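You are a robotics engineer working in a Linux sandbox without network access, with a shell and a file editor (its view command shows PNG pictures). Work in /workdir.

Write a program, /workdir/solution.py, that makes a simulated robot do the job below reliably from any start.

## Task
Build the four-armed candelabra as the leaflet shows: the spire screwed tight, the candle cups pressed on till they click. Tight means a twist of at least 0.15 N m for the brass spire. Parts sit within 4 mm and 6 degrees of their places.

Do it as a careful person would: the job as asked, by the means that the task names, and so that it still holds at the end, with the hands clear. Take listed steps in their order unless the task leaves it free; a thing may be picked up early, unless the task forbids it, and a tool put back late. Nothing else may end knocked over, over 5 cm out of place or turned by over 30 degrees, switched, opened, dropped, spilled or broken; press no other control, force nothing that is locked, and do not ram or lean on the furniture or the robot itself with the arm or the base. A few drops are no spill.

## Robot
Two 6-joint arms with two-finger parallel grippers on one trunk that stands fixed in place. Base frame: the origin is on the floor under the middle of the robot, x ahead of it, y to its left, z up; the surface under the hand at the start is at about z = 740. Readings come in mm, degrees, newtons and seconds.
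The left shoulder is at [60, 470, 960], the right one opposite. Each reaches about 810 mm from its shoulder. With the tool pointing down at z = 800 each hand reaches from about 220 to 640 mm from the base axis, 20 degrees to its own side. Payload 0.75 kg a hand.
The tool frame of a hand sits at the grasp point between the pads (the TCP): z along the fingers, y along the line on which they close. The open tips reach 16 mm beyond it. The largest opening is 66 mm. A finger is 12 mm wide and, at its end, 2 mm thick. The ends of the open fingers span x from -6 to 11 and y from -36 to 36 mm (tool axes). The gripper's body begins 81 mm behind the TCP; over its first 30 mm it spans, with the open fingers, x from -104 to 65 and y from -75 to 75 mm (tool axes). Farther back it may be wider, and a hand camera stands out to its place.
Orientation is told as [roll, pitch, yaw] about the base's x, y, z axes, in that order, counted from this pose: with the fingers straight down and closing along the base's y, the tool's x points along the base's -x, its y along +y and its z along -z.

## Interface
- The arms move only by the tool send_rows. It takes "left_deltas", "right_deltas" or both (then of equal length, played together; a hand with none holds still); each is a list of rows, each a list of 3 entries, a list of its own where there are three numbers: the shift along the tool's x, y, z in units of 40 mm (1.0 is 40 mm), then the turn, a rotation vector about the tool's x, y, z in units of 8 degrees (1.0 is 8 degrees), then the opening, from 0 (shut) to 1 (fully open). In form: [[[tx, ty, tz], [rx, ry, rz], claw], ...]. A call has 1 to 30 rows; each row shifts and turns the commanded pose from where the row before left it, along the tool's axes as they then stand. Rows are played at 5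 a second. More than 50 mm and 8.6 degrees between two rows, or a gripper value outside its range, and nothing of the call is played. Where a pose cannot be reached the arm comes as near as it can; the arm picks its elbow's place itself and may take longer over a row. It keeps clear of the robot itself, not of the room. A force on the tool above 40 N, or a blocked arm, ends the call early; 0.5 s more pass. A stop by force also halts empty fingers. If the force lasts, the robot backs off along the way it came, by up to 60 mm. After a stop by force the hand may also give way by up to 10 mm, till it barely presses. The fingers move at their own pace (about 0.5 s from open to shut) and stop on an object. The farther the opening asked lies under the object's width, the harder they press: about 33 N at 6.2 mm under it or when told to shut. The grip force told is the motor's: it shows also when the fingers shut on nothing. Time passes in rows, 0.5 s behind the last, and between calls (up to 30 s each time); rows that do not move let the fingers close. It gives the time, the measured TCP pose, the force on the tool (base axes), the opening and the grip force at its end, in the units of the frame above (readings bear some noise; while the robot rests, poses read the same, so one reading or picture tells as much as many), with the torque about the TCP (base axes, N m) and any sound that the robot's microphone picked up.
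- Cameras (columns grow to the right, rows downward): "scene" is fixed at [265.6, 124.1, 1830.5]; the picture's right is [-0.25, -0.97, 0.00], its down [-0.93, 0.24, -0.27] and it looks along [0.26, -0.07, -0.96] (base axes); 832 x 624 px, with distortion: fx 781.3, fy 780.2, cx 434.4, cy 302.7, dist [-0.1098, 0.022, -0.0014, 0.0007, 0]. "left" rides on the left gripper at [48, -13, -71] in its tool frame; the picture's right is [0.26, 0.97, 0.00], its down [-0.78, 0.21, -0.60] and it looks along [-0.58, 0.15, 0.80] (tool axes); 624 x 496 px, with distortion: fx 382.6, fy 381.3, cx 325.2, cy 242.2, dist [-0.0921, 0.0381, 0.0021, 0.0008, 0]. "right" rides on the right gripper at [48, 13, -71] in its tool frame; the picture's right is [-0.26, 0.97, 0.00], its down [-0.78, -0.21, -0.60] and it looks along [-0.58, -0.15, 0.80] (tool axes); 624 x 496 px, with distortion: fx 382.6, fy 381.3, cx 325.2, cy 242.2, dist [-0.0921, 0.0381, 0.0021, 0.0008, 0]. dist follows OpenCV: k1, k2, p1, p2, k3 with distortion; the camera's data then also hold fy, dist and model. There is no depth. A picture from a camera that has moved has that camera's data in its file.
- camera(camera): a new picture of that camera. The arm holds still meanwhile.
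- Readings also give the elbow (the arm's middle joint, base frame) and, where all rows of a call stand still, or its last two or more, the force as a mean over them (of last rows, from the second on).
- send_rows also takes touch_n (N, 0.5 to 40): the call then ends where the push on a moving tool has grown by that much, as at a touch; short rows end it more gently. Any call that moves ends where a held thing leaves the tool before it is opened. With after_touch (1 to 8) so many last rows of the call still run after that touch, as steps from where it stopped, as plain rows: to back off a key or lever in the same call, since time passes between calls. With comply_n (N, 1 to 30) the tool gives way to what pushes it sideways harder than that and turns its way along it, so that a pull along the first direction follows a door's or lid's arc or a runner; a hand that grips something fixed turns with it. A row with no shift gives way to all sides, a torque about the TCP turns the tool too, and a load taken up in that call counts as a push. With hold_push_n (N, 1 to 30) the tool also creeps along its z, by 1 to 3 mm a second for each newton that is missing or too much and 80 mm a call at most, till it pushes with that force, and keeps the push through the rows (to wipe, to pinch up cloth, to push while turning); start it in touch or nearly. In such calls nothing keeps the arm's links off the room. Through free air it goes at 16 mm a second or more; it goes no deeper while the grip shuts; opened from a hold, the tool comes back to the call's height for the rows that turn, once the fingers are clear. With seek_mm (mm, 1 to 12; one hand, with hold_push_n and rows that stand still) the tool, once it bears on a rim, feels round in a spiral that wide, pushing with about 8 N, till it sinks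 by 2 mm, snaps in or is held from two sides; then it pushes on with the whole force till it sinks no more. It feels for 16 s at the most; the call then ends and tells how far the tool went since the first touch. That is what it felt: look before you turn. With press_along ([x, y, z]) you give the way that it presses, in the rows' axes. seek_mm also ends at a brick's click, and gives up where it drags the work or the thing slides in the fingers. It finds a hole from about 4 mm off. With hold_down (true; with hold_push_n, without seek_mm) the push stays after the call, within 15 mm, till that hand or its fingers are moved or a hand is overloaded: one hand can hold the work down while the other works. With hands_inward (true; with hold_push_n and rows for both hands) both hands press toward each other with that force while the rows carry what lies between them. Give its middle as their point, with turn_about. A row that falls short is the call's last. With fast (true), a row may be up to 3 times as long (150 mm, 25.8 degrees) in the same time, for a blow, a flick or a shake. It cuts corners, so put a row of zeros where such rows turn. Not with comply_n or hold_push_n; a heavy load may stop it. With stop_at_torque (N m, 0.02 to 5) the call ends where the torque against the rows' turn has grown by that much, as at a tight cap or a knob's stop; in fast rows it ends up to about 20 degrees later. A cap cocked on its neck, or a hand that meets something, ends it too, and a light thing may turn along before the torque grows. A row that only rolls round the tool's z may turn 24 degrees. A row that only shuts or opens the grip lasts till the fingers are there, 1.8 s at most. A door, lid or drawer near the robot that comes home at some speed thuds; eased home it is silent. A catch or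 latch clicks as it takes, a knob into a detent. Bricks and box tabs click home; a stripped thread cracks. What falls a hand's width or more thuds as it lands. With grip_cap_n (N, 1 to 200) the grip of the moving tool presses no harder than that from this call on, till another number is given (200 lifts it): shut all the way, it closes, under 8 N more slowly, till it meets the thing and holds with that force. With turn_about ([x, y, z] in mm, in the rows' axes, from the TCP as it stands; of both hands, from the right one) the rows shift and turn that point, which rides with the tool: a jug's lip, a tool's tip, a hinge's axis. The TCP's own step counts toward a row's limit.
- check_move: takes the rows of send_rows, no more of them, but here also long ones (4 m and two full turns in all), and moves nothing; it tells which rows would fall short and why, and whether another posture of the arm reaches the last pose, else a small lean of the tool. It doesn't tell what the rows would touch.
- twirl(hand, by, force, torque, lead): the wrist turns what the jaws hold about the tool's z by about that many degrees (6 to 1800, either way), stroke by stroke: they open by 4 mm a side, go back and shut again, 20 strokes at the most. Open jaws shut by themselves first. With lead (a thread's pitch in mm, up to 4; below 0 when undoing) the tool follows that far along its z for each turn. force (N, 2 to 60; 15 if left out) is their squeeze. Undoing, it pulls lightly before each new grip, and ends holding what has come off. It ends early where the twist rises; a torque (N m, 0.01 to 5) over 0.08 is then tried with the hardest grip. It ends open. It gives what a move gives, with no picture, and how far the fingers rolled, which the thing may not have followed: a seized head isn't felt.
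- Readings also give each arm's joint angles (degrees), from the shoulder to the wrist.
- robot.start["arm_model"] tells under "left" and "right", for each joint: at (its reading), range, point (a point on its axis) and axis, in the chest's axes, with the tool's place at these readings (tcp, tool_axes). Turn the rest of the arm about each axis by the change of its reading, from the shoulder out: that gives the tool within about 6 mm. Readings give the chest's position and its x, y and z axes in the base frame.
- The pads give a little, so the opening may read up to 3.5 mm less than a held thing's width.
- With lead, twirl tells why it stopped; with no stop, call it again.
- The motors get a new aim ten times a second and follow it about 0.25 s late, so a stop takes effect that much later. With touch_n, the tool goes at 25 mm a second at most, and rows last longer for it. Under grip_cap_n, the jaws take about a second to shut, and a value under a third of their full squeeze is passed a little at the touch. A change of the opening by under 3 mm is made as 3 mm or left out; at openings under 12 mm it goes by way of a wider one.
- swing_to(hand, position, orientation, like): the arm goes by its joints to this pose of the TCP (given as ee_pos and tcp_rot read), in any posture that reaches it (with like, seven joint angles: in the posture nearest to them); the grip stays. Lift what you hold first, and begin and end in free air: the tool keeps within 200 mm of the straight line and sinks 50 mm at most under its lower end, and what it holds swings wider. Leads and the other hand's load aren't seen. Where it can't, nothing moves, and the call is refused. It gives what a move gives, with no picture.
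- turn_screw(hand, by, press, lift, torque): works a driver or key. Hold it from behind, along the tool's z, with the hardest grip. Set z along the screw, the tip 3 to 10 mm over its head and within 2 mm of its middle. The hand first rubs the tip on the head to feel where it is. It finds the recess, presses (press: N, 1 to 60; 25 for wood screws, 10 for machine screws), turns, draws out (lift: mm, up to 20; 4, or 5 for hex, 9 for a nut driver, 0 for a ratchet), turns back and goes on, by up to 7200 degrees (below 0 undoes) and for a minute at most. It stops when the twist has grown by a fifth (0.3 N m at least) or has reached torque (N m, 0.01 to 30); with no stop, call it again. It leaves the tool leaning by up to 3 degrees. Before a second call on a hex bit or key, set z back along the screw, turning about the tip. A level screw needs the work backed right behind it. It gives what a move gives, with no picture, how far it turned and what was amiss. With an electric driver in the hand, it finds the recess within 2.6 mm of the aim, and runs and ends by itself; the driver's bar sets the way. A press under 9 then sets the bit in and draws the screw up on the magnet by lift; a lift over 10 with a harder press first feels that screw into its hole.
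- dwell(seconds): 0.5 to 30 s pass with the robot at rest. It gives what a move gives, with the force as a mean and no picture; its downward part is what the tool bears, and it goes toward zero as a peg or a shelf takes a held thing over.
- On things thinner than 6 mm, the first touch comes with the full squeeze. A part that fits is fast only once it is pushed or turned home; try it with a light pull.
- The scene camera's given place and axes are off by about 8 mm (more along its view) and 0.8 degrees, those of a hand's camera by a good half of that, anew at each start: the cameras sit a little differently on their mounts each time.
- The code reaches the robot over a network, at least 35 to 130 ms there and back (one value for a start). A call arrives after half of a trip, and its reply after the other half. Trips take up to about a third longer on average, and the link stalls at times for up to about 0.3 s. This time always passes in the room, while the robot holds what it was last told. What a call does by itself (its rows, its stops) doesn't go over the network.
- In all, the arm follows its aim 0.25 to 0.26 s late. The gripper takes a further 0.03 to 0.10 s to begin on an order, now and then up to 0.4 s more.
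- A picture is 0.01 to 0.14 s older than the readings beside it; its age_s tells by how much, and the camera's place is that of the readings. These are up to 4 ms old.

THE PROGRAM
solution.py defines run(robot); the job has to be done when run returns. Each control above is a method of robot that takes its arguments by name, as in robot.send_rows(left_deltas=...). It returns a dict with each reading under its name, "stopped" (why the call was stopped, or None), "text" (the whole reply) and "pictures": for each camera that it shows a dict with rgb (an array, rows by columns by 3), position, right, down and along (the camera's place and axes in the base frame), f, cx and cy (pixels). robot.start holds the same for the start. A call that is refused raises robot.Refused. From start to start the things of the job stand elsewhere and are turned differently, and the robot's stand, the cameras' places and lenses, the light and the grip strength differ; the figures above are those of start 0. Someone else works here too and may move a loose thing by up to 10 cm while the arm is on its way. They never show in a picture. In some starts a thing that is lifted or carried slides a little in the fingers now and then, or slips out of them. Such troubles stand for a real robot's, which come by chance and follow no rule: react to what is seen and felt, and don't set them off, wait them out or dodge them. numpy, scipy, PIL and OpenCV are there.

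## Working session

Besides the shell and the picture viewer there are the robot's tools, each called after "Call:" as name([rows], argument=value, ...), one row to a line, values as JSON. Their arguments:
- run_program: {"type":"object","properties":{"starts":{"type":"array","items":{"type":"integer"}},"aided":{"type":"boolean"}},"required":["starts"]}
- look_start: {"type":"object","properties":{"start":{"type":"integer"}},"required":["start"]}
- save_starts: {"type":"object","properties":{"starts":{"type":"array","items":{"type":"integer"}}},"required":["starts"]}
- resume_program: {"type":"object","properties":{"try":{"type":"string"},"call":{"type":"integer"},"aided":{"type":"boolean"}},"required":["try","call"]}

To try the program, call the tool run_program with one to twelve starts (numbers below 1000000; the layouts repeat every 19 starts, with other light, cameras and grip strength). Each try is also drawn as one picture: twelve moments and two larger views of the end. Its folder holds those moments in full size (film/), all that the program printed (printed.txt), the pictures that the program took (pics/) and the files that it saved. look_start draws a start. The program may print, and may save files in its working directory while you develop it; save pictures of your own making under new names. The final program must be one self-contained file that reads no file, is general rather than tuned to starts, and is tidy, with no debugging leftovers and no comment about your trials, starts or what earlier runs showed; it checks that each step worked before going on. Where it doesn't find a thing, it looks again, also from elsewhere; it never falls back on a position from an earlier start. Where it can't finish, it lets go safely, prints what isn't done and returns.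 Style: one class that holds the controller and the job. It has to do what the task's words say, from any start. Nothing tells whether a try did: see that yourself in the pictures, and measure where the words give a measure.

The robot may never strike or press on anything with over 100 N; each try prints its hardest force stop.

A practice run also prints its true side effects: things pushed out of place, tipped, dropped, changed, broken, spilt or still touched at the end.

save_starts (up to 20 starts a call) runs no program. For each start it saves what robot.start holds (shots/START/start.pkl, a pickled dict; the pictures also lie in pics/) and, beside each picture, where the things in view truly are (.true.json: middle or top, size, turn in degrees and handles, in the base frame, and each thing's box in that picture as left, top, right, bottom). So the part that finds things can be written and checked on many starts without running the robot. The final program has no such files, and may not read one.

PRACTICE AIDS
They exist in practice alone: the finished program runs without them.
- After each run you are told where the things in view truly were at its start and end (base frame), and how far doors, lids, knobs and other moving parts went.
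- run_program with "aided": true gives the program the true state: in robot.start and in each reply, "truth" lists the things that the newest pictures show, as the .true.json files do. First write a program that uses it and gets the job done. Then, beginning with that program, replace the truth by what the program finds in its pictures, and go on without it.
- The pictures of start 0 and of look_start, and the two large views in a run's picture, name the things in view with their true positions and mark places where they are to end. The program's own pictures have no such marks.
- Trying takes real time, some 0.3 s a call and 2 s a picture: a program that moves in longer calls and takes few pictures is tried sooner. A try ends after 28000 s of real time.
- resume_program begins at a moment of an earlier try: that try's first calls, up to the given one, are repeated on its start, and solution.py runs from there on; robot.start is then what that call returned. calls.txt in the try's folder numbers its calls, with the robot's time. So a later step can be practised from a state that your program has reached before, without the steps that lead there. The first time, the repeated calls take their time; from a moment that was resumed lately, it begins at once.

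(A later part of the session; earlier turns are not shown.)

```bash
cd /workdir; awk -F'[][]' '$2>=690' runs/039_start101/log.txt | cut -c1-190 | grep -v "work sup" | head -90; echo; awk -F'[][]' '$2>=700' runs/039_start109/log.txt | cut -c1-190 | grep -v "work sup" | head -50
```

```text
[694]   refit pan [1.13, 1.13, 0.92, 1.18] [ 0.4 -0.5  0.6][-0.1 -0.4  0. ] low 9.0
[698]   gripped 46.5
[700]   held pan gap 46.5 moved 1.9 sup 0.57/155 max 0.57  [0.  0.4 1.6][-0.7  0.5 -0.2]
[705]   held pan gap 44.7 moved 2.6 sup 0.37/264 max 0.38  [-0.3  0.5  0. ][-6.3 -0.7 -1.1]
[705]   sight seat 0.43/208 [ 0.9 -0.3  0.2][-0.1  0.1 -0. ] held 0.45/264 [ 0.2  0.2 -0.6][-2.1  0.4 -0.4] at [-1.5  0.6  7.4]
[710]   held pan gap 44.7 moved 0.5 sup 0.47/213 max 0.48  [ 0.1  0.1 -0.3][-0.4  0.4 -0.1]
[710]   sight seat 0.46/177 [1.  0.2 0.3][ 0.   0.2 -0. ] held 0.45/274 [ 0.   0.  -0.1][0.1 0.4 0. ] at [ 0.  -1.2  4.7]
[714]   held pan gap 44.7 moved 0.3 sup 0.48/204 max 0.48  [-0. -0.  0.][-0.5 -0.3 -0.1]
[714]   sight seat 0.43/161 [0.5 0.5 0.2][ 0.   0.2 -0. ] held 0.44/263 [-0. -0.  0.][-0.  0. -0.] at [ 0.4 -0.3 -5.5]
[714]   ENTERED
[715]    STOP send_rows stopped in row 5 (right hand): the held thing left the tool; the commanded pose is now the measured one
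[718]   slide 20.8 [ 0.4 -0.3 15.3] [-2.  -0.6  8.7]
[718] TROUBLE the pan has slipped out | advance deliver install put_on drive_home slide_on slide_on moved
[718] STOCK 1
[739] search 7 (0.75,) 7s missing {'pan': 1}
[773] search 15 (0.7,) 10s missing {'pan': np.int64(1)}
[789] search 22 (0.62,) 12s missing {'pan': np.int64(1)}
[806] search 29 (0.55,) 15s pan[ 447 -281  797] missing {}
[806] take pan [ 447. -281.  797.] right tilt 67 at [4. 2. 4.] w 46.6 score 1.1 seat t=2137
[810]   refit pan [0.05, 0.25, 0.37, 0.22] [0. 0. 0.][0. 0. 0.] low 35.0
[810] TROUBLE the pan is not where it was | advance fetch free_up take take refit refit lose
[810] STOCK 1
[816]    anchor left [-0.9  1.2 -3.9] [ 0.  -0.1  0.8  0.1 -0.3 -0.1]
[829] search 7 (0.75,) 5s missing {'pan': np.int64(1)}
[862] search 15 (0.7,) 10s missing {'pan': np.int64(1)}
[879] search 22 (0.62,) 12s missing {'pan': np.int64(1)}
[896] search 29 (0.55,) 15s missing {'pan': np.int64(1)}
[913] search 36 () 15s missing {'pan': np.int64(1)}
[913] take pan [ 450. -285.  760.] right tilt 11 at [-2. -3. 14.] w 46.3 score 0.8 seat t=2453
[917]   refit pan [1.11, 1.11, 0.88, 1.08] [ 0.5 -0.   0.1][ 1.  -0.1 -0. ] low 8.6
[920]   gripped 45.2
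[922]   held pan gap 45.2 moved 2.4 sup 0.45/155 max 0.45  [-0.  -0.3 -1.1][ 3.2 -0.1  0.6]
[926]   held pan gap 45.1 moved 1.3 sup 0.40/246 max 0.40  [ 0.1 -0.1 -0.5][2.  0.4 0.4]
[926]   sight seat 0.28/209 [ 0.3 -0.7  0.3][-0.2 -0.  -0. ] held 0.40/241 [ 0. -0. -0.][0.2 0.1 0. ] at [-2.3  1.4  9.9]
[931]   held pan gap 45.1 moved 0.5 sup 0.27/234 max 0.36 SWITCH 0.36/248 [-0.1 -0.2  0.2][-0.4 -0.2  0.1]
[931]   sight seat 0.27/209 [ 0.2 -0.8  0. ][-0.1  0.  -0. ] held 0.37/245 [ 0.2  0.1 -0.2][0.5 0.3 0.1] at [-0.4 -0.2  4.8]
[934]   held pan gap 45.1 moved 0.9 sup 0.32/227 max 0.32  [ 0.5  0.  -0.4][ 0.1 -0.5  0. ]
[934]   sight seat 0.28/198 [ 1.2 -0.9  0.1][-0.1  0.2 -0. ] held 0.32/230 [ 0.1  0.  -0.1][-0.1 -0.1 -0. ] at [ 0.2 -0.1 -5.4]
[934]   ENTERED
[943]   slide 20.8 [ 0.2 -0.1 15.4] [ 1.9  1.  12.2] [ 1.5  0.9 12. ] [ 1.4  1.1 11.8] [ 1.6  1.  11.8] [ 1.4  1.4 11.4] [ 2.2  1.1 12.1] [ 2.2  1.5 11.7] [ 1.5  1.8 11.3] [ 2.6  1.6 11.8]
[945]   held pan gap 45.1 moved 0.9 sup 0.43/227 max 0.44  [-0.6 -0.1  0.5][0.2 0.3 0. ]
[945]   HOME [ 2.2  1.3 11.5]
[945]   let go gap 45.1
[950]   SEATED pan 9.7 sup 0.46/329 fill 0.99 [0.4 0.3 9.7][-0.  1. -0.]
[952]   SEATED pan 9.5 sup 0.46/509 fill 0.97 [0.1 0.1 9.6][-0.3  1.  -0. ]
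[955] RETAKE pan left 19 [-2.  1. 12.]
[967]   slide 20.8 [0.7 0.6 7.8] [-2.3  0.2  7.2] [-1.8  0.3  7.2] [-2.1  0.1  7.3] [-1.9  0.4  7.2] [-2.1  0.2  7.8] [-2.   0.3  7.3] [-1.8  0.5  7.1] [-1.7 -0.1  7.9] [0.7 0.7 7.3]
[967]   let go gap 46.4
[972]   SEATED pan 9.5 sup 0.29/187 fill 0.90 [1.7 2.  9.6][-5.4  5.7 -0.2]
[974]   SEATED pan 0.2 sup 0.36/350 fill 0.93 [ 0.5 -0.5 -0.2][-0.4  0.8 -0. ]
[974] STOCK 2
[1009] search 15 (0.7,) 11s missing {'pan': np.int64(1)}
[1025] search 22 (0.62,) 14s missing {'pan': np.int64(1)}
[1042] search 29 (0.55,) 15s missing {'pan': np.int64(1)}
[1059] search 36 () 15s missing {'pan': np.int64(1)}
[1059] STOCK 2
[1092] search 15 (0.7,) 12s missing {'pan': np.int64(1)}
[1110] search 22 (0.62,) 14s missing {'pan': np.int64(1)}
[1127] search 29 (0.55,) 15s missing {'pan': np.int64(1)}
[1144] search 36 () 16s missing {'pan': np.int64(1)}
[1144] END built 12 faults ['1 x pan not built in', '4 x cup not built in'] t=3080 cpu=485

[700]   held arm gap 13.1 moved 1.0 sup 0.18/52 max 0.22  [ 0.3 -0.1  0.7][-0.2 -0.2  0.3]
[700]   sight seat 0.19/373 [-0.1  0.2  0.4][0.2 0.1 0.3] held 0.23/74 [-0.1 -0.1  0.3][-0.2  0.2 -0.8] at [-1.   1.1 -8.1]
[700]   ENTERED
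[703]   slide 22.0 [-1.   1.1 13.9] [-2.2  1.   7.5] [-1.7  0.9  4.9] [-2.4  0.7  0.4]
[705]   held arm gap 13.1 moved 1.0 sup 0.19/38 max 0.19  [-0.3 -0.1 -1. ][ 0.   0.1 -0. ]
[705]   HOME [-1.2  0.5  0.8]
[705]   let go gap 13.1
[710]   SEATED arm 0.2 sup 0.26/408 fill 0.98 [-0.4 -0.4  0.2][-1.6 -0.6 -0.6]
[710] take pan [ 532. -239.  755.] right tilt 21 at [-0.  1. 15.] w 46.3 score 0.6 seat t=1932
[717]   refit pan [1.1, 1.09, 0.82, 1.08] [-0.   0.3  1.1][-1.3  1.1  0. ] low 9.8
[720]   gripped 44.0
[722]   held pan gap 44.0 moved 1.9 sup 0.43/156 max 0.44  [ 0.1  0.2 -1.1][ 2.3 -0.2 -0.8]
[726]   held pan gap 44.0 moved 0.9 sup 0.38/258 max 0.38  [ 0.4  0.1 -0.5][ 0.5  0.6 -0.1]
[726]   sight seat 0.29/351 [-0.3  0.1 -0. ][ 0.1 -0.3 -0. ] held 0.35/257 [ 0.1  0.1 -0.2][-0.   0.1  0.1] at [-0.2  0.  16.7]
[727]    STOP send_rows stopped in row 4 (right hand): the held thing left the tool; the commanded pose is now the measured one
[727]    SOUND thud
[730] TROUBLE the pan has slipped out | advance deliver install put_on enter enter moved
[730] STOCK 1
[731]    anchor right [-0.1 -0.8  7.4] [-0.  -0.  -1.4 -0.   1.3  0. ]
[750] search 7 (0.75,) 3s pan[349  90 736] missing {}
[750] take pan [ 532. -330.  755.] right tilt 20 at [-1. -0. 15.] w 46.3 score 0.6 seat t=2040
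[754]   refit pan [1.01, 1.02, 0.72, 1.08] [0.2 0.6 1.3][-0.6  1.1 -0. ] low 10.1
[757]   gripped 44.0
[759]   held pan gap 44.0 moved 2.7 sup 0.47/155 max 0.47  [-0.7  0.1 -1. ][ 3.6 -0.5 -1.2]
[763]   held pan gap 43.8 moved 0.8 sup 0.39/271 max 0.39  [ 0.3  0.  -0.4][ 0.8  0.4 -0.3]
[763]   sight seat 0.30/328 [-0.4 -0.1 -0.2][ 0.2  0.  -0. ] held 0.36/271 [ 0.2  0.1 -0.3][-0.   0.2  0. ] at [ 1.   0.4 13.5]
[768]   held pan gap 43.8 moved 0.2 sup 0.37/261 max 0.37  [-0.  -0.1 -0. ][ 0.3  0.  -0.1]
[768]   sight seat 0.28/314 [-0.5  0.  -0.3][ 0.2 -0.  -0. ] held 0.36/260 [ 0.1  0.  -0.2][ 0.1  0.1 -0. ] at [0.2 1.5 5.7]
[774]   held pan gap 43.8 moved 0.6 sup 0.40/258 max 0.41  [-0.2 -0.1  0.4][-0.2 -0.3  0. ]
[774]   sight seat 0.27/266 [-1.1  0.4 -0.5][ 0.1 -0.  -0. ] held 0.39/257 [ 0.1  0.  -0.1][-0.   0.1  0. ] at [-1.3 -0.6 -2.3]
[774]   WITHDRAW 25.8
[777]   held pan gap 43.8 moved 0.2 sup 0.40/257 max 0.40  [-0.1 -0.   0.1][ 0.  -0.1 -0. ]
[777]   sight seat 0.27/261 [-0.6  0.2 -0.5][ 0.1 -0.  -0. ] held 0.39/257 [ 0.1  0.  -0.1][0.  0.1 0. ] at [-1.1 -0.6 -2.5]
[782]   held pan gap 43.8 moved 0.3 sup 0.37/260 max 0.37  [ 0.  -0.  -0.2][ 0.3  0.1 -0.1]
[782]   sight seat 0.27/317 [-0.5 -0.3 -0.4][ 0.3  0.  -0. ] held 0.33/257 [ 0.1  0.1 -0.3][ 0.1  0.1 -0. ] at [-0.6  0.3  6.7]
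[788]   held pan gap 43.8 moved 0.4 sup 0.39/266 max 0.39  [-0.2 -0.   0.2][-0.3 -0.2  0.1]
[788]   sight seat 0.29/220 [-0.4  0.5 -0.4][ 0.1  0.  -0. ] held 0.39/264 [ 0.   0.  -0.1][-0.  0.  0.] at [-0.1 -0.5 -4.8]
[788]   ENTERED
[790]   slide 20.8 [-0.1 -0.5 16. ] [-0.1 -0.   4.9] [-0.6 -0.   0.1]
[792]   held pan gap 43.8 moved 0.1 sup 0.40/237 max 0.40  [-0.1 -0.   0.1][ 0.1  0.  -0. ]
[792]   HOME [-0.7  0.1  0.2]
[792]   let go gap 43.8
[797]   SEATED pan 0.9 sup 0.44/327 fill 0.99 [ 0.9  0.7 -0.9][ 0.3  0.6 -0. ]
[797] take pan [ 446. -240.  755.] right tilt 20 at [ 1. -0. 15.] w 46.3 score 0.8 seat t=2156
[804]   refit pan [0.97, 0.97, 0.76, 0.93] [0.1 0.4 0.9][-0.5  1.4  0. ] low 10.3
[807]   gripped 43.5
[809]   held pan gap 43.5 moved 1.6 sup 0.41/151 max 0.41  [ 0.1  0.3 -1.5][ 0.2 -0.4  0. ]
[813]   held pan gap 43.5 moved 1.1 sup 0.37/269 max 0.37  [ 0.5  0.2 -0.8][-0.2  0.5  0.2]
[813]   sight seat 0.35/355 [0.  0.8 0.2][0.1 0.2 0. ] held 0.34/265 [ 0.3  0.3 -0.7][-0.1  0.6  0.2] at [-0.4  0.1 15.2]
[818]   held pan gap 43.5 moved 0.2 sup 0.38/269 max 0.38  [-0.1 -0.   0.1][ 0.1 -0.2 -0.1]
```

View /workdir/runs/039_start109/film.png

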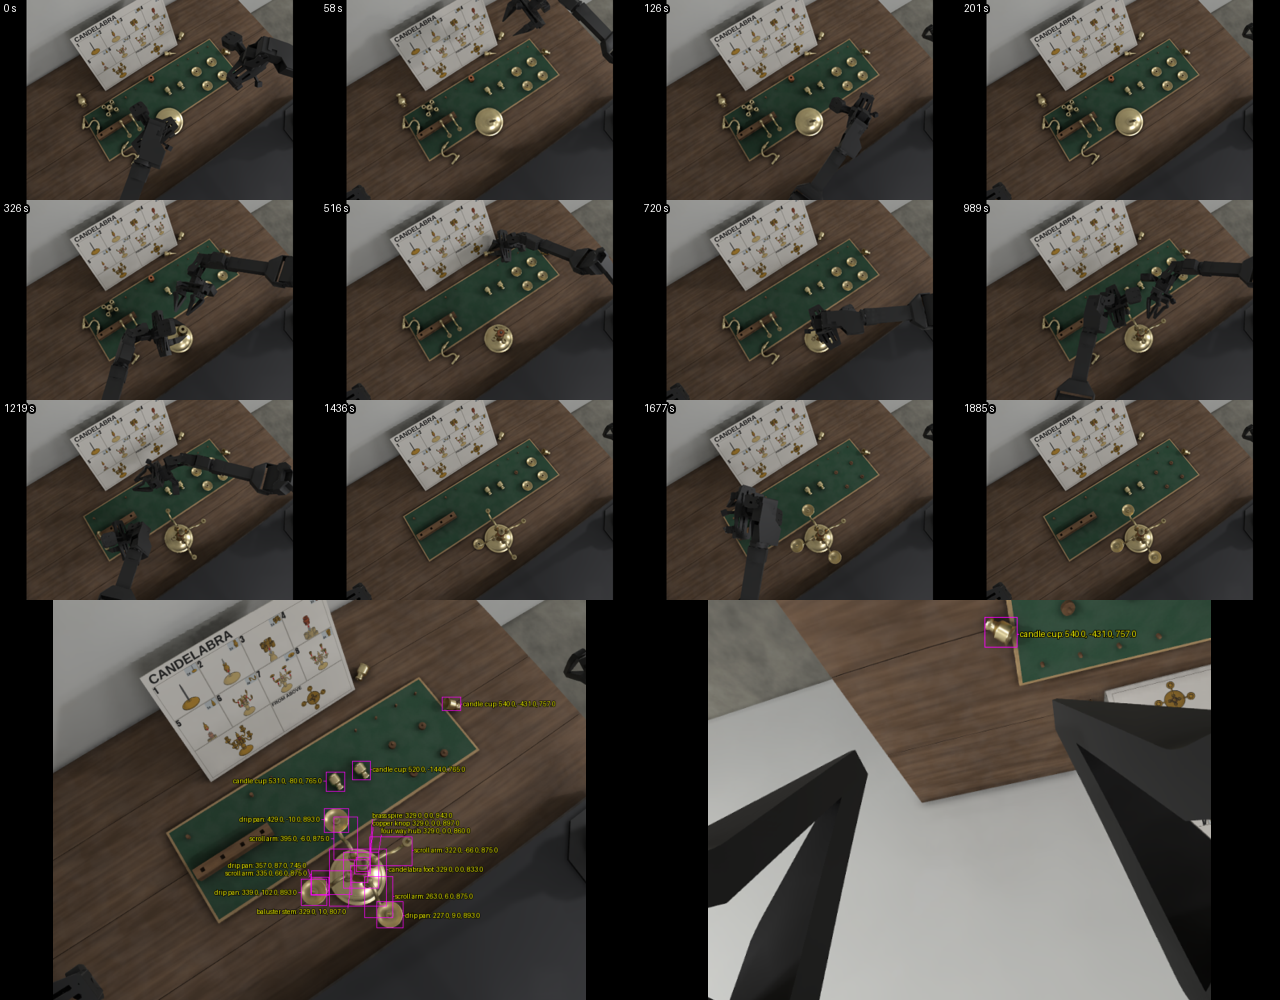

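```bash
cd /workdir && ls src dev && wc -l src/*.py && cat src/o_job.py
```

```text
dev:
__pycache__
an1.py
base.py
c1.py
c2.py
c3.py
c4.py
c5.py
calall.py
calls.py
carve.py
col.py
col2.py
core.py
design.py
e1.py
e10.py
e11.py
e12.py
e2.py
e3.py
e4.py
e40.py
e41.py
e42.py
e5.py
e6.py
e7.py
e8.py
e9.py
ed.py
exp1.py
exp2.py
exp3.py
exp4.py
exp5.py
exp6.py
exp7.py
exp8.py
f1.py
f2.py
f3.py
f4.py
f5.py
figs.py
fitkin.py
full.py
g1.py
g2.py
harness.py
j1.py
k2.py
k3.py
k4.py
k5.py
k6.py
m1.py
mem.py
mem2.py
mk.sh
mont.py
mont2.py
p1.py
p2.py
p3.py
p4.py
p5.py
p6.py
p7.py
pk.py
ps.py
r1.py
r2.py
s1.py
s2.py
sfm.py
shapefit.py
sheet.py
show.py
sim.py
sim_a.txt
sim_b.txt
slips.py
src_bak1
src_bak2
st.py
sum.sh
t1.py
t2.py
t3.py
t31.py
t32.py
t33.py
t34.py
t_r0.py
t_r1.py
t_r2.py
t_r3.py
t_r4.py
t_r5.py
t_r6.py
t_r7.py
t_r8.py
top.py
u.py
unused.py
x30.py
x31.py
x64.py
x75.py
x76.py
x84.py
y1.py
y2.py
y3.py

src:
a_kin.py
b_cam.py
c_shape.py
c_sparts.py
d_fit.py
e_find.py
f_room.py
m_ctl.py
n_plan.py
o_job.py
z_run.py
   155 src/a_kin.py
   107 src/b_cam.py
    96 src/c_shape.py
    39 src/c_sparts.py
   218 src/d_fit.py
   235 src/e_find.py
   200 src/f_room.py
   250 src/m_ctl.py
   316 src/n_plan.py
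   747 src/o_job.py
     4 src/z_run.py
  2367 total
    # ------------------------------------------------------------ going and looking

    def moved(self, hand, stopped):
        """Makes sure that a move has ended freely, with the load still in the hand."""
        arm = self.arms[hand]
        if arm.held and self.gap(hand) < 0.6 * arm.width - 2:
            part, arm.held, arm.load = arm.held, None, 0.0
            part.pose = rested(part.kind, self.tool(hand) @ arm.grip, self.tray)
            self.forget(part)
            if self.gap(hand) > 2:
                self.back_off(hand)
            raise RuntimeError(f"the {part.kind} has slipped out")
        if stopped:
            self.doubt = EVERYTHING
            raise RuntimeError(f"the {hand} arm was stopped: {stopped}")

    def forget(self, part, doubt=SOMETHING):
        """Notes that a part has to be looked for, and with it whatever sat on it."""
        part.sure, part.failures, self.doubt = False, part.failures + 1, max(self.doubt, doubt)
        if part is self.pending:
            self.pending, self.built = None, self.built[:-1]
            for rider in self.built[1:]:
                rider.sure = any(norm(seat[:2, 3] - rider.pose[:2, 3]) < 15 for seat in self.seats(rider.kind))
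            self.built = [p for p in self.built if p.sure]

    def lose(self, part, how):
        self.forget(part)
        raise RuntimeError(f"the {part.kind} {how}")

    def go(self, hand, goal):
        """Takes the arm to a posture if there is a free way; tells whether there was."""
        path = self.route(hand, goal) if np.isfinite(goal).all() else None
        if path is not None:
            self.moved(hand, self.sweep(hand, path))
        return path is not None

    def park(self, hand):
        return np.abs(self.joints(hand) - PARK).max() < 0.1 or self.go(hand, PARK)

    def travel(self, hand, tool):
        """Takes the tool to a pose, with the other arm out of the way."""
        self.park(OTHER[hand])
        if not self.go(hand, inverse(hand, tool)):
            raise RuntimeError(f"the {hand} arm has no free way")

    def look(self, hand, points, eyes=(), **wishes):
        """A view of the points from another side than from these eyes; an empty list if none can be had."""
        for q in self.viewpoints(hand, points, eyes, **wishes):
            if self.go(hand, q):
                return [self.snap(hand)]
        return []

    def eye(self, hand, tool):
        return (tool @ self.mount(hand))[:3, 3]

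    def survey(self):
        """Pictures of the whole table from all cameras."""
        views = []
        for hand in HANDS:
            self.park(OTHER[hand])
            for q in SURVEY[spare_room(self.room(), hand, SURVEY, OPEN, COARSE_PROBES) > 14]:
                views += [self.snap(hand)] if self.go(hand, q) else []
            self.park(hand)
        return [self.snap("scene")] + views

    def look_around(self, place):
        """Pictures of a place on the table from all sides that can be reached."""
        views, points = [], place + lattice([-40, 0, 40], [-40, 0, 40], [10])
        for hand in HANDS:
            self.park(OTHER[hand])
            for _ in range(3):
                views += self.look(hand, points, [v.pose[:3, 3] for v in views], ranges=(270, 340), heights=(35, 50, 65, 80))
            self.park(hand)
        return [self.snap("scene")] + views

    # ------------------------------------------------------------ knowing where things are

    def missing(self):
        return {kind: count - sum(p.kind == kind and p.sure for p in self.parts) for kind, count in COUNT.items()}

    def metal(self, views, low=TABLE_LOW, high=TABLE_HIGH):
        """The volume of metal that the views show, without the leaflet's print."""
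        volume = metal_volume(views, low, high)
        cells = np.argwhere(volume)
        x, y, z = carry(invert(self.leaflet), low + cells * CELL).T
        volume[tuple(cells[(x > 0.57 * z - 4) & (np.abs(y) < 230) | (over_floor(self.tray, low + cells * CELL) < -1)].T)] = 0
        return volume

    def search_seats(self, views):
        """Looks whether a lost part of the kind that is due has ended on its seat."""
        for part in [p for p in self.parts if not p.sure and p.hand and p.kind in SEATS and p.kind == self.due()]:
            heights, cover = np.arange(PROUD.get(part.kind, 0), SEATS[part.kind][2], 8), cover_of(self.standing())
            for seat in [] if self.pending else self.open_seats(part.kind):
                seen = max((judge(part.kind, seat @ shift(0, 0, z), views, cover, self.tray, (5, 3, 2)) for z in heights),
                           key=lambda p: p.merit)
                miss = step_between(nearest_like(part.kind, seat, seen.pose), seen.pose)
                if seen.merit > 0.62 and norm(miss[:2]) < 5 and norm(miss[3:5]) < 0.2:
                    part.pose, part.sure = seen.pose, True
                    self.await_check(part, invert(self.built[0].pose) @ nearest_like(part.kind, seat, seen.pose))
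                    break

    def search(self, views, least=LEAST_MERIT, low=TABLE_LOW, high=TABLE_HIGH):
        """Looks for the parts whose places are not known. Returns the place of most of the metal that is left over."""
        self.search_seats(views)
        volume, known = self.metal(views, low, high), self.standing()
        for found in find_parts(views, self.missing(), volume, low, known, self.tray, least):
            missed = [p for p in self.parts if p.kind == found.kind and not p.sure]
            if missed:
                part = min(missed, key=lambda p: norm(p.pose[:3, 3] - found.pose[:3, 3]))
                part.pose, part.sure = found.pose, True
            else:
                self.parts.append(SimpleNamespace(kind=found.kind, pose=found.pose, sure=True, failures=0, hand=None,
                                                  fast=found.kind not in PROUD))
        rest = ndimage.uniform_filter(np.abs(volume).sum(2), 15)
        return np.r_[low[:2] + CELL * np.array(np.unravel_index(rest.argmax(), rest.shape)), TABLE]

    def search_near(self, place, least):
        reach = np.array([140, 140, 200])
        self.search(self.look_around(place), least, np.maximum(TABLE_LOW, place - reach), np.minimum(TABLE_HIGH, place + reach))

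    def search_all(self, views):
        """Searches the whole table, and looks more closely wherever metal is left over while a part is missing."""
        for least in (0.7, 0.62, LEAST_MERIT):
            place = self.search(views, least)
            if not any(self.missing().values()):
                break
            views += self.look_around(place)
        else:
            self.search(views)

    def place_tray(self, views):
        self.tray = find_tray(views)
        self.furniture, self.rack.pose = furniture(self.tray, self.leaflet), self.tray @ RACK_PLACE

    def take_stock(self):
        """Finds lost parts near where they were; failing that, checks everything against new views of the table."""
        for part in [p for p in self.parts if not p.sure] * (self.doubt == SOMETHING):
            if not part.sure:
                self.search_near(part.pose[:3, 3], 0.75)
        if self.doubt == EVERYTHING or not all(p.sure for p in self.parts):
            views = self.survey()
            self.place_tray(views)
            if self.built:
                self.find_work(views)
            for part in self.loose():
                seen = judge(part.kind, part.pose, views, cover_of(self.standing(part)), self.tray, (5, 3, 2))
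                part.pose, part.sure = seen.pose, seen.merit > 0.7
            self.search_all(views)
        self.parts, self.doubt = [p for p in self.parts if p.sure], NOTHING

    def refit(self, part, views):
        """Fits a loose part to new views; returns by how many mm it was off. It counts as lost if they don't show it."""
        cover, before = cover_of(self.standing(part)), part.pose
        fits = [judge(part.kind, before, views, cover, self.tray, spans, 220) for spans in ((3, 2, 1.5), (9, 7, 5, 3, 2, 1.5))]
        best = max(fits, key=lambda p: p.merit)
        best = max([best] + [judge(part.kind, pose, views, cover, self.tray, (3, 2, 1.5), 220) for pose in look_alikes(best)[1:]],
                   key=lambda p: p.merit * (1.03 if p is best else 1))
        if min(best.merit, judge(part.kind, best.pose, views[-1:], cover, self.tray, (1.5,), 400).merit) < LEAST_MERIT / 2:
            self.lose(part, "is not where it was")
        part.pose = nearest_like(part.kind, best.pose, before)
        return norm(carry(part.pose, SHAPES[part.kind].inner) - carry(before, SHAPES[part.kind].inner)).max()

    def follow_work(self, views, parts, others=()):
        """Fits upright parts that hang together to new views; returns the views as the fit has placed their cameras."""
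        shape, pose = joint_shape(parts), facing(self.tray[:3, 2], parts[0].pose[:3, 0], parts[0].pose[:3, 3])
        guesses = [(0, 0.02, (3, 2, 2), 1.1), (0, 0.02, (9, 6, 3, 2), 1.0)]
        guesses += [(yaw, 0.1, (6, 4, 3, 2), 0.92) for yaw in rad([-20, -10, 10]) if any(p.kind == "hub" for p in parts)]
        fits = [(fit([belief(shape, pose @ turn(2, yaw), (4, 4, 1.5, 0.004, 0.004, spin), pose), *map(copy, others)], views, spans,
                     cover_of([]), [0.2] + [1.5] * (len(views) - 1), 400), credit) for yaw, spin, spans, credit in guesses]
        work, _ = max(fits, key=lambda pair: pair[0].support * pair[1])
        if work.support < LEAST_SUPPORT:
            self.doubt = EVERYTHING
            raise RuntimeError(f"the {parts[0].kind} is not where it was")
        move_together(parts, work.pose)
        return work.views

    def find_work(self, views):
        """Finds the candelabra in views of the whole table, wherever it has been moved."""
        foot, shape = self.built[0].pose, joint_shape(self.built)
        places = [p[:2, 3] - foot[:2, 3] for p in propose("foot", self.metal(views), TABLE_LOW, 1)]
        guesses = [foot] + [shift(*place, 0) @ foot @ turn(2, yaw) for place in places for yaw in rad(np.arange(0, 360, 15))]
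        fits = [fit([belief(shape, pose, (6, 6, 1.5, 0.004, 0.004, 0.1), pose)], best_views(views, shape, pose, 6), (10, 6, 3, 2),
                    cover_of([])) for pose in guesses]
        move_together(self.built, max(fits, key=lambda b: b.support * (1.25 if b is fits[0] else 1)).pose)

    def held_belief(self, hand, slip=np.zeros(6)):
        """Where the held part is; it can slide along the pads and turn, most easily about the line on which they close."""
        arm, pads = self.arms[hand], shift(PAD_MIDDLE, 0, 8)
        pivot = self.tool(hand) @ pads
        return belief(SHAPES[arm.held.kind], pivot @ nudged(np.eye(4), slip) @ invert(pads) @ arm.grip, GRIP_SPREAD, pivot)

    def regard(self, hand, views):
        """Finds how the held part sits in the fingers, where it may have slid or swung; returns by how many mm."""
        arm, cover, before = self.arms[hand], cover_of(self.standing()), self.arms[hand].grip
        slips = [np.zeros(6), *self.chance.normal(size=(20, 6)) * GRIP_SPREAD * ([2.5, 1, 2.5, 1, 3.5, 1] if arm.firm else [3, 3, 3, 7, 4, 7])]
        fits = [fit([self.held_belief(hand, slip)], views, (7, 5, 3, 2, 1.5), cover, [0.2] + [1.5] * (len(views) - 1)) for slip in slips]
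        best = max(fits, key=lambda b: b.support * min(1, b.count / (fits[0].count + 1)) * (1.25 if b is fits[0] else 1))
        arm.held.pose = best.pose
        arm.grip, points = invert(self.tool(hand)) @ best.pose, best.shape.inner
        return norm(carry(nearest_like(arm.held.kind, arm.grip, before), points) - carry(before, points)).max()

    def inspect(self, hand):
        """Looks how the held part sits, from the side too if it seems to have moved far; returns by how many mm."""
        arm, views = self.arms[hand], [self.snap(hand)]
        before, slip = arm.grip, self.regard(hand, views)
        if slip > 6:
            views += self.look(OTHER[hand], carry(arm.held.pose, SHAPES[arm.held.kind].inner), [views[0].pose[:3, 3]])
            arm.grip = before
            slip = self.regard(hand, views)
            self.park(OTHER[hand])
        return slip

    def check_slip(self, hand, slip):
        if slip > 6:
            raise RuntimeError(f"the {self.arms[hand].held.kind} has shifted in the fingers")

    # ------------------------------------------------------------ taking and setting down

    def grip(self, hand, opening):
        arm = self.arms[hand]
        arm.opening = opening
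        return self.play(hand, self.rows_to(hand, [arm.command] * 4))

    def take(self, part, move, plan):
        """Looks at a part, planning anew if it lies otherwise than thought, and grips it. Returns the hand."""
        views, shape = [], SHAPES[part.kind]
        for _ in range(4):
            hand, hover = move.hand, part.pose @ move.grasp @ shift(0, 0, -HOVER)
            self.park(OTHER[hand])
            views = views or self.look(hand, carry(part.pose, shape.inner), [self.eye(hand, hover)])
            self.travel(hand, hover)
            views.append(self.snap(hand))
            if self.refit(part, views) < 2.5:
                break
            move = plan()
            if not move:
                raise RuntimeError(f"the {part.kind} cannot be taken as it lies")
        else:
            self.lose(part, "does not lie still")
        self.close_on(part, move)
        return hand

    def close_on(self, part, move):
        """Moves in on a part from just before it, and grips it as planned."""
        hand, arm, tool = move.hand, self.arms[move.hand], part.pose @ move.grasp
        arm.grip, arm.firm, arm.opening, arm.release = invert(move.grasp), move.firm, move.opening, move.opening
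        self.moved(hand, self.glide(hand, tool @ shift(0, 0, -24)))
< truncated lines 390-627 >
...t.failures, arm.firm = part.failures + 1, False
        raise RuntimeError(f"the {part.kind} does not go on")

    def twist(self, hand):
        """The torque that is read against a clockwise roll of the tool, friction included."""
        return -np.dot(self.reply[hand + "_ft_torque"], self.tool(hand)[:3, 2])

    def screw(self, hand, goal):
        """Turns the spire, which the hand holds on the rod's tip, stroke by stroke till it is tight.

        Long strokes run it down till the twist rises. Short ones then tighten it as far as the pads hold."""
        arm, friction, snug, firm = self.arms[hand], [], False, 0
        height, spire = np.clip(self.height_over(hand, goal)[2], 0, THREAD), arm.held
        spire.pose, arm.held, arm.load = goal @ shift(0, 0, height), None, 0.0
        try:
            self.park(OTHER[hand])
            for stroke in range(24):
                start, twists = SIDE[hand] * arm.q[5], []
                for step in range(1, 5) if snug else ():
                    self.roll(hand, start + rad(3.5) * step)
                    twists.append(self.twist(hand) - np.mean(friction))
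                snug = np.mean(twists[1:]) > TIGHT / 2 if snug else bool(self.roll(hand, STROKE, 11, stop_at_torque=0.12))
                firm += bool(twists) and np.sort(twists)[-2] > TIGHT + 0.02
                height = max(0, height - (SIDE[hand] * arm.q[5] - start) / (2 * np.pi) * PITCH)
                self.relax(hand)
                self.grip(hand, SPIRE_OPENING)
                if firm == 3:
                    break
                self.moved(hand, self.roll(hand, rad(7) * (stroke % 3) - STROKE))
                friction.append(-self.twist(hand))
                self.anchor(hand)
                spire.pose = self.seats("spire")[0] @ shift(0, 0, height)
                self.follow_work([self.snap(hand)], self.built)
                tool = nearest_like("spire", spire.pose @ shift(0, 0, 19.5 - height) @ turn(0, np.pi), self.tool(hand))
                self.settle(hand, tool @ shift(-2 * snug, 0, 0), 0.7)
                self.relax(hand)
                self.grip(hand, 0)
                if self.gap(hand) < 14:
                    break
        finally:
            spire.fast = firm > 0
            self.grip(hand, SPIRE_OPENING)
            self.glide(hand, self.tool(hand) @ shift(0, 0, -HOVER - 12), 7, free=False)

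    def await_check(self, part, seat):
        """Counts a part as built in at this pose on the foot, till a look tells whether it is home."""
        self.pending, part.seat, part.tries = part, seat, 0
        self.built.append(part)

    def release(self, hand, goal):
        return self.screw(hand, goal) if self.arms[hand].held.kind == "spire" else self.let_go(hand)

    def install(self, hand, goal, slide):
        seat = invert(self.built[0].pose) @ goal
        goal = self.put_on(hand, goal, slide, self.built)
        self.await_check(self.arms[hand].held, seat)
        self.release(hand, goal)

    def measure_seat(self, part, views):
        """Fits the part that was put on last. Returns how far over its seat it is, which is infinite if it isn't there."""
        shape, hosts, spread = SHAPES[part.kind], self.built[:-1], (1.5, 1.5, 4, 0.04, 0.04, 0.04)
        views = self.follow_work(views, hosts, [belief(shape, part.pose, spread)])
        home = hosts[0].pose @ part.seat
        guesses = [part.pose, home, facing(home[:3, 2], part.pose[:3, 0], home[:3, 3])]
        seen = max((fit([belief(shape, pose, spread)], views, (6, 4, 3, 2), cover_of(hosts), budget=300) for pose in guesses),
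                   key=lambda b: b.support)
        there = seen.support > LEAST_SUPPORT and filled(shape, seen.pose, seen.views, cover_of(hosts), PAINT[part.kind]) > 0.5
        part.pose = seen.pose
        return abs((invert(home) @ seen.pose)[2, 3]) if there else np.inf

    def rework(self, part, goal):
        """Takes hold of a part on its seat again, by the grasp that is best there, and drives it home."""
        move = self.plan_move(part, goal[None], 10, regrasp=False)
        if move:
            self.travel(move.hand, part.pose @ move.grasp @ shift(0, 0, -HOVER))
            self.close_on(part, move)
            try:
                self.drive_home(move.hand, nearest_like(part.kind, goal, part.pose), SEATS[part.kind][2])
            finally:
                if self.arms[move.hand].held:
                    self.release(move.hand, goal)

    def secure(self, part):
        """Sees whether the part that was put on last is home and fast. If not, takes hold of it again to make it so."""
        hand, points = part.hand, carry(part.pose, SHAPES[part.kind].inner)
        away = norm(points - self.tool(hand)[:3, 3]).min() > 2 * HOVER
        views = (away and self.look(hand, points) or [self.snap(hand)]) + [self.snap(OTHER[hand])]
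        off, allowed = self.measure_seat(part, views), 4.0 if part.kind == "spire" else 2.5
        if off > allowed:
            views += self.look(OTHER[hand], points, [v.pose[:3, 3] for v in views], heights=(8, 20, 35))
            off = self.measure_seat(part, views)
        clicked, goal = part.kind == "cup" and part.fast, self.built[0].pose @ part.seat
        if off == np.inf and not clicked:
            self.lose(part, "has not stayed on its seat")
        part.fast |= part.kind == "cup" and part.tries > 0 and off < allowed
        if not (clicked or part.fast and off < allowed or part.tries == 3):
            part.tries += 1
            return self.rework(part, goal)
        self.faults += [f"the {part.kind} sits {off:.0f} mm off its seat"] * int(off > 4 and not clicked)
        seat = nearest_like(part.kind, min(self.seats(part.kind), key=lambda s: norm(s[:3, 3] - goal[:3, 3])), part.pose)
        spin = step_between(seat, part.pose)[3:] * dict(arm=[1, 1, 1], hub=[0, 0, 1]).get(part.kind, 0)
        part.pose, self.pending = nudged(seat, np.r_[0, 0, 0, spin]), None

    # ------------------------------------------------------------ the steps

    def loose(self, *kinds):
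        """The parts, of these kinds or of any, that are yet to be built in and whose places are known."""
        return [p for p in self.standing(self.rack, *self.built) if p.sure and p.kind in (kinds or COUNT)]

    def seats(self, kind):
        host, seats, _ = SEATS[kind]
        return [p.pose @ seat for p in self.built if p.kind == host for seat in seats]

    def open_seats(self, kind):
        """The seats that wait for a part of this kind, the farthest from the side where such parts lie first."""
        seats = [s for s in self.seats(kind) if all(p.kind != kind or norm(p.pose[:2, 3] - s[:2, 3]) > 15 for p in self.built)]
        return sorted(seats, key=lambda seat: -remoteness(kind, seat))

    def covered(self, part):
        """Whether another part lies on this one."""
        others = [shape_obstacle(SHAPES[p.kind], p.pose) for p in self.loose() if p is not part]
        rising = carry(shift(0, 0, np.arange(8, LIFT, 3)) @ part.pose, SHAPES[part.kind].cloud[:, :3])
        return np.sum(distances(others, rising).min(0) < 1) > 12

    def free_up(self, parts):
        """Takes up one of these parts, or else a neighbour, by whatever grasp there is, or brings it into better reach."""
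        def apart(a, b):
            return distance_to_shape(SHAPES[a.kind], a.pose, carry(b.pose, SHAPES[b.kind].cloud[:, :3])).min()
        near = [p for p in self.loose() if p.kind != "foot" and any(p is not q and apart(p, q) < FAR for q in parts)]
        for part in sorted([p for p in parts if p.kind != "foot"] + near, key=lambda p: 2 * self.covered(p) + p.failures // 3):
            def plan():
                ways = [rough for rough in (False, True) if self.plan_take(part, self.room(part), rough)]
                return next(filter(None, (self.plan_aside(part, rough) for rough in ways)), None)
            move, far, awkward = plan(), is_far(part), not self.plan_take(part, self.furniture)
            if awkward and (not move or far and part.failures % 3 < 2) and self.push_nearer(part):
                return
            if awkward and far and (not move or part.failures > 2) and self.rake_nearer(part):
                return
            if move:
                part.failures += 1
                return self.lift(self.take(part, move, plan))
        self.doubt, self.patience = EVERYTHING, self.patience - PATIENCE // 4
        raise RuntimeError(f"no {parts[0].kind} can be taken")

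    def gather(self):
        """Brings a cup or pan that no grasp reaches nearer, while there is still a scroll arm to rake with; tells whether it did."""
        stranded = [p for p in self.loose("pan", "cup") if is_far(p) and p.failures < 3
                    and not any(self.plan_take(p, self.furniture, rough) for rough in (False, True))]
        return any(self.push_nearer(part) or self.rake_nearer(part) for part in stranded)

    def stand_foot(self):
        """Clears a way for the foot, which is too heavy to lift, and slides it to the site."""
        foot = self.loose("foot")[0]
        way, blockers = np.linspace(foot.pose[:2, 3], self.site[:2, 3], 12), []
        for part in self.loose(*SEATS):
            apart = norm(carry(part.pose, SHAPES[part.kind].cloud[:, :3])[:, None, :2] - way).min(0)
            blockers += [part] * int(part.failures < 3 and (apart[-1] < 105 or apart.min() < min(68, apart[0] - 3)))
        move = None if blockers else self.plan_drag(foot, self.site)
        if not move:
            return self.free_up(blockers or [foot])
        hand = self.take(foot, move, lambda: self.plan_drag(foot, self.site))
        arm = self.arms[hand]
        goal = nearest_like("foot", self.site, foot.pose) @ invert(arm.grip)
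        try:
            self.moved(hand, self.glide(hand, goal, 6, free=False))
            behind = step_between(self.tool(hand), goal) * [1, 1, 0, 0, 0, 0]
            self.moved(hand, self.glide(hand, nudged(goal, np.clip(behind, -30, 30)), 6, free=False))
        finally:
            if arm.held:
                self.let_go(hand)
        views = [self.snap(hand)]
        views += self.look(OTHER[hand], carry(foot.pose, SHAPES["foot"].inner), [views[0].pose[:3, 3]], ranges=(250, 300))
        seen = fit([belief(SHAPES["foot"], foot.pose, (8, 8, 5, 0.1, 0.1, 0.02), foot.pose)], views, (14, 9, 5, 3, 2),
                   cover_of(self.standing(foot)), [0.2] + [1.5] * (len(views) - 1), 400)
        if seen.support < LEAST_SUPPORT:
            self.lose(foot, "is not where it was left")
        foot.pose, foot.failures = seen.pose, foot.failures + 1
        off = step_between(nearest_like("foot", self.site, foot.pose), foot.pose)
        if norm(off[3:5]) < rad(3) and (norm(off[:2]) < 18 and abs(off[5]) < rad(15) or foot.failures > 3):
            foot.pose = facing(self.site[:3, 2], foot.pose[:3, 0], foot.pose[:3, 3])
            self.built.append(foot)

    def fetch(self, kind, rise):
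        """Takes up a part of this kind for the next seat: one that is easy to bring there, and harder to bring elsewhere."""
        parts, seats = [p for p in self.loose(kind) if not self.covered(p)], self.open_seats(kind)
        for least, seat in product((-12, -26), seats):
            best, move, part = -np.inf, None, None
            for regrasp in (False, True):
                for candidate in parts:
                    bonus = remoteness(kind, candidate.pose) / 70
                    better = self.plan_move(candidate, seat[None], rise, max(best - bonus, least), regrasp)
                    best, move, part = (better.score + bonus, better, candidate) if better else (best, move, part)
            if move:
                return self.lift(self.take(part, move, lambda: self.plan_move(part, seat[None], rise)))
        return self.free_up(self.loose(kind))

    def deliver(self, hand, slide):
        """Brings the held part to a seat, or to a place where it can be taken better."""
        part = self.arms[hand].held
        for seat in self.open_seats(part.kind):
            move = self.plan_move(part, seat[None], slide + 12)
            if move:
                return self.set_down(hand, move.end) if move.goal is None else self.install(hand, move.end, slide)
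        return self.put_aside(hand)

    def advance(self):
        """Does the next thing that brings the job nearer to its end."""
        hand, kind = next((hand for hand in HANDS if self.arms[hand].held), None), self.due()
        if self.site is None:
            self.get_ready()
        elif hand and (self.doubt or self.arms[hand].held.kind != kind):
            self.put_aside(hand)
        elif hand:
            self.deliver(hand, SEATS[kind][2])
        elif self.doubt:
            self.take_stock()
        elif self.pending:
            self.secure(self.pending)
        elif not self.loose(kind):
            self.doubt, self.patience = EVERYTHING, self.patience - PATIENCE // 3
        elif kind == "foot":
            self.stand_foot()
        elif kind != "arm" or not self.gather():
            self.fetch(kind, SEATS[kind][2] + 12)

    def get_ready(self):
        """Calibrates the robot and finds the tray, the leaflet and the parts."""
        for hand in HANDS:
            self.moved(hand, self.sweep(hand, [PARK]))
        views = self.survey()
        self.leaflet, self.rack = find_leaflet(self.calibrate(views)), SimpleNamespace(kind="rack", sure=True)
        self.place_tray(views)
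        place = (self.tray @ shift(-TRAY_HALF[0] - 88, 10 - self.tray[1, 3], 0))[:3, 3]
        self.parts, self.site = [self.rack], facing(self.tray[:3, 2], np.array([1.0, 0, 0]), place)
        self.search_all(views)

    def to_do(self):
        """How many parts of each kind are yet to be built in, in the leaflet's order."""
        left = {kind: count - sum(p.kind == kind and p is not self.pending for p in self.built) for kind, count in COUNT.items()}
        return {kind: count for kind, count in left.items() if count}

    def due(self):
        return next(iter(self.to_do()), None)

    def attempt(self, step, *arguments):
        """Runs one step, and tells what went wrong in it."""
        try:
            step(*arguments)
        except Exception as trouble:
            print(f"Setback: {trouble}")

    def build(self):
        """Does the whole job, and tells what is left undone if it cannot."""
        while self.due() and self.patience > 0:
            before = self.to_do()
            self.attempt(self.advance)
            self.patience = self.patience - 1 if self.to_do() == before else PATIENCE
        for hand in HANDS:
            for _ in range(3):
                self.attempt(self.put_aside if self.arms[hand].held else self.park, hand)
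        self.faults += [f"{count} x {kind} not built in" for kind, count in self.to_do().items()]
        self.faults += [f"the {p.kind} is not fast" for p in self.built if not p.fast]
        print("Not done: " + "; ".join(self.faults) if self.faults else "The candelabra is built.")
```

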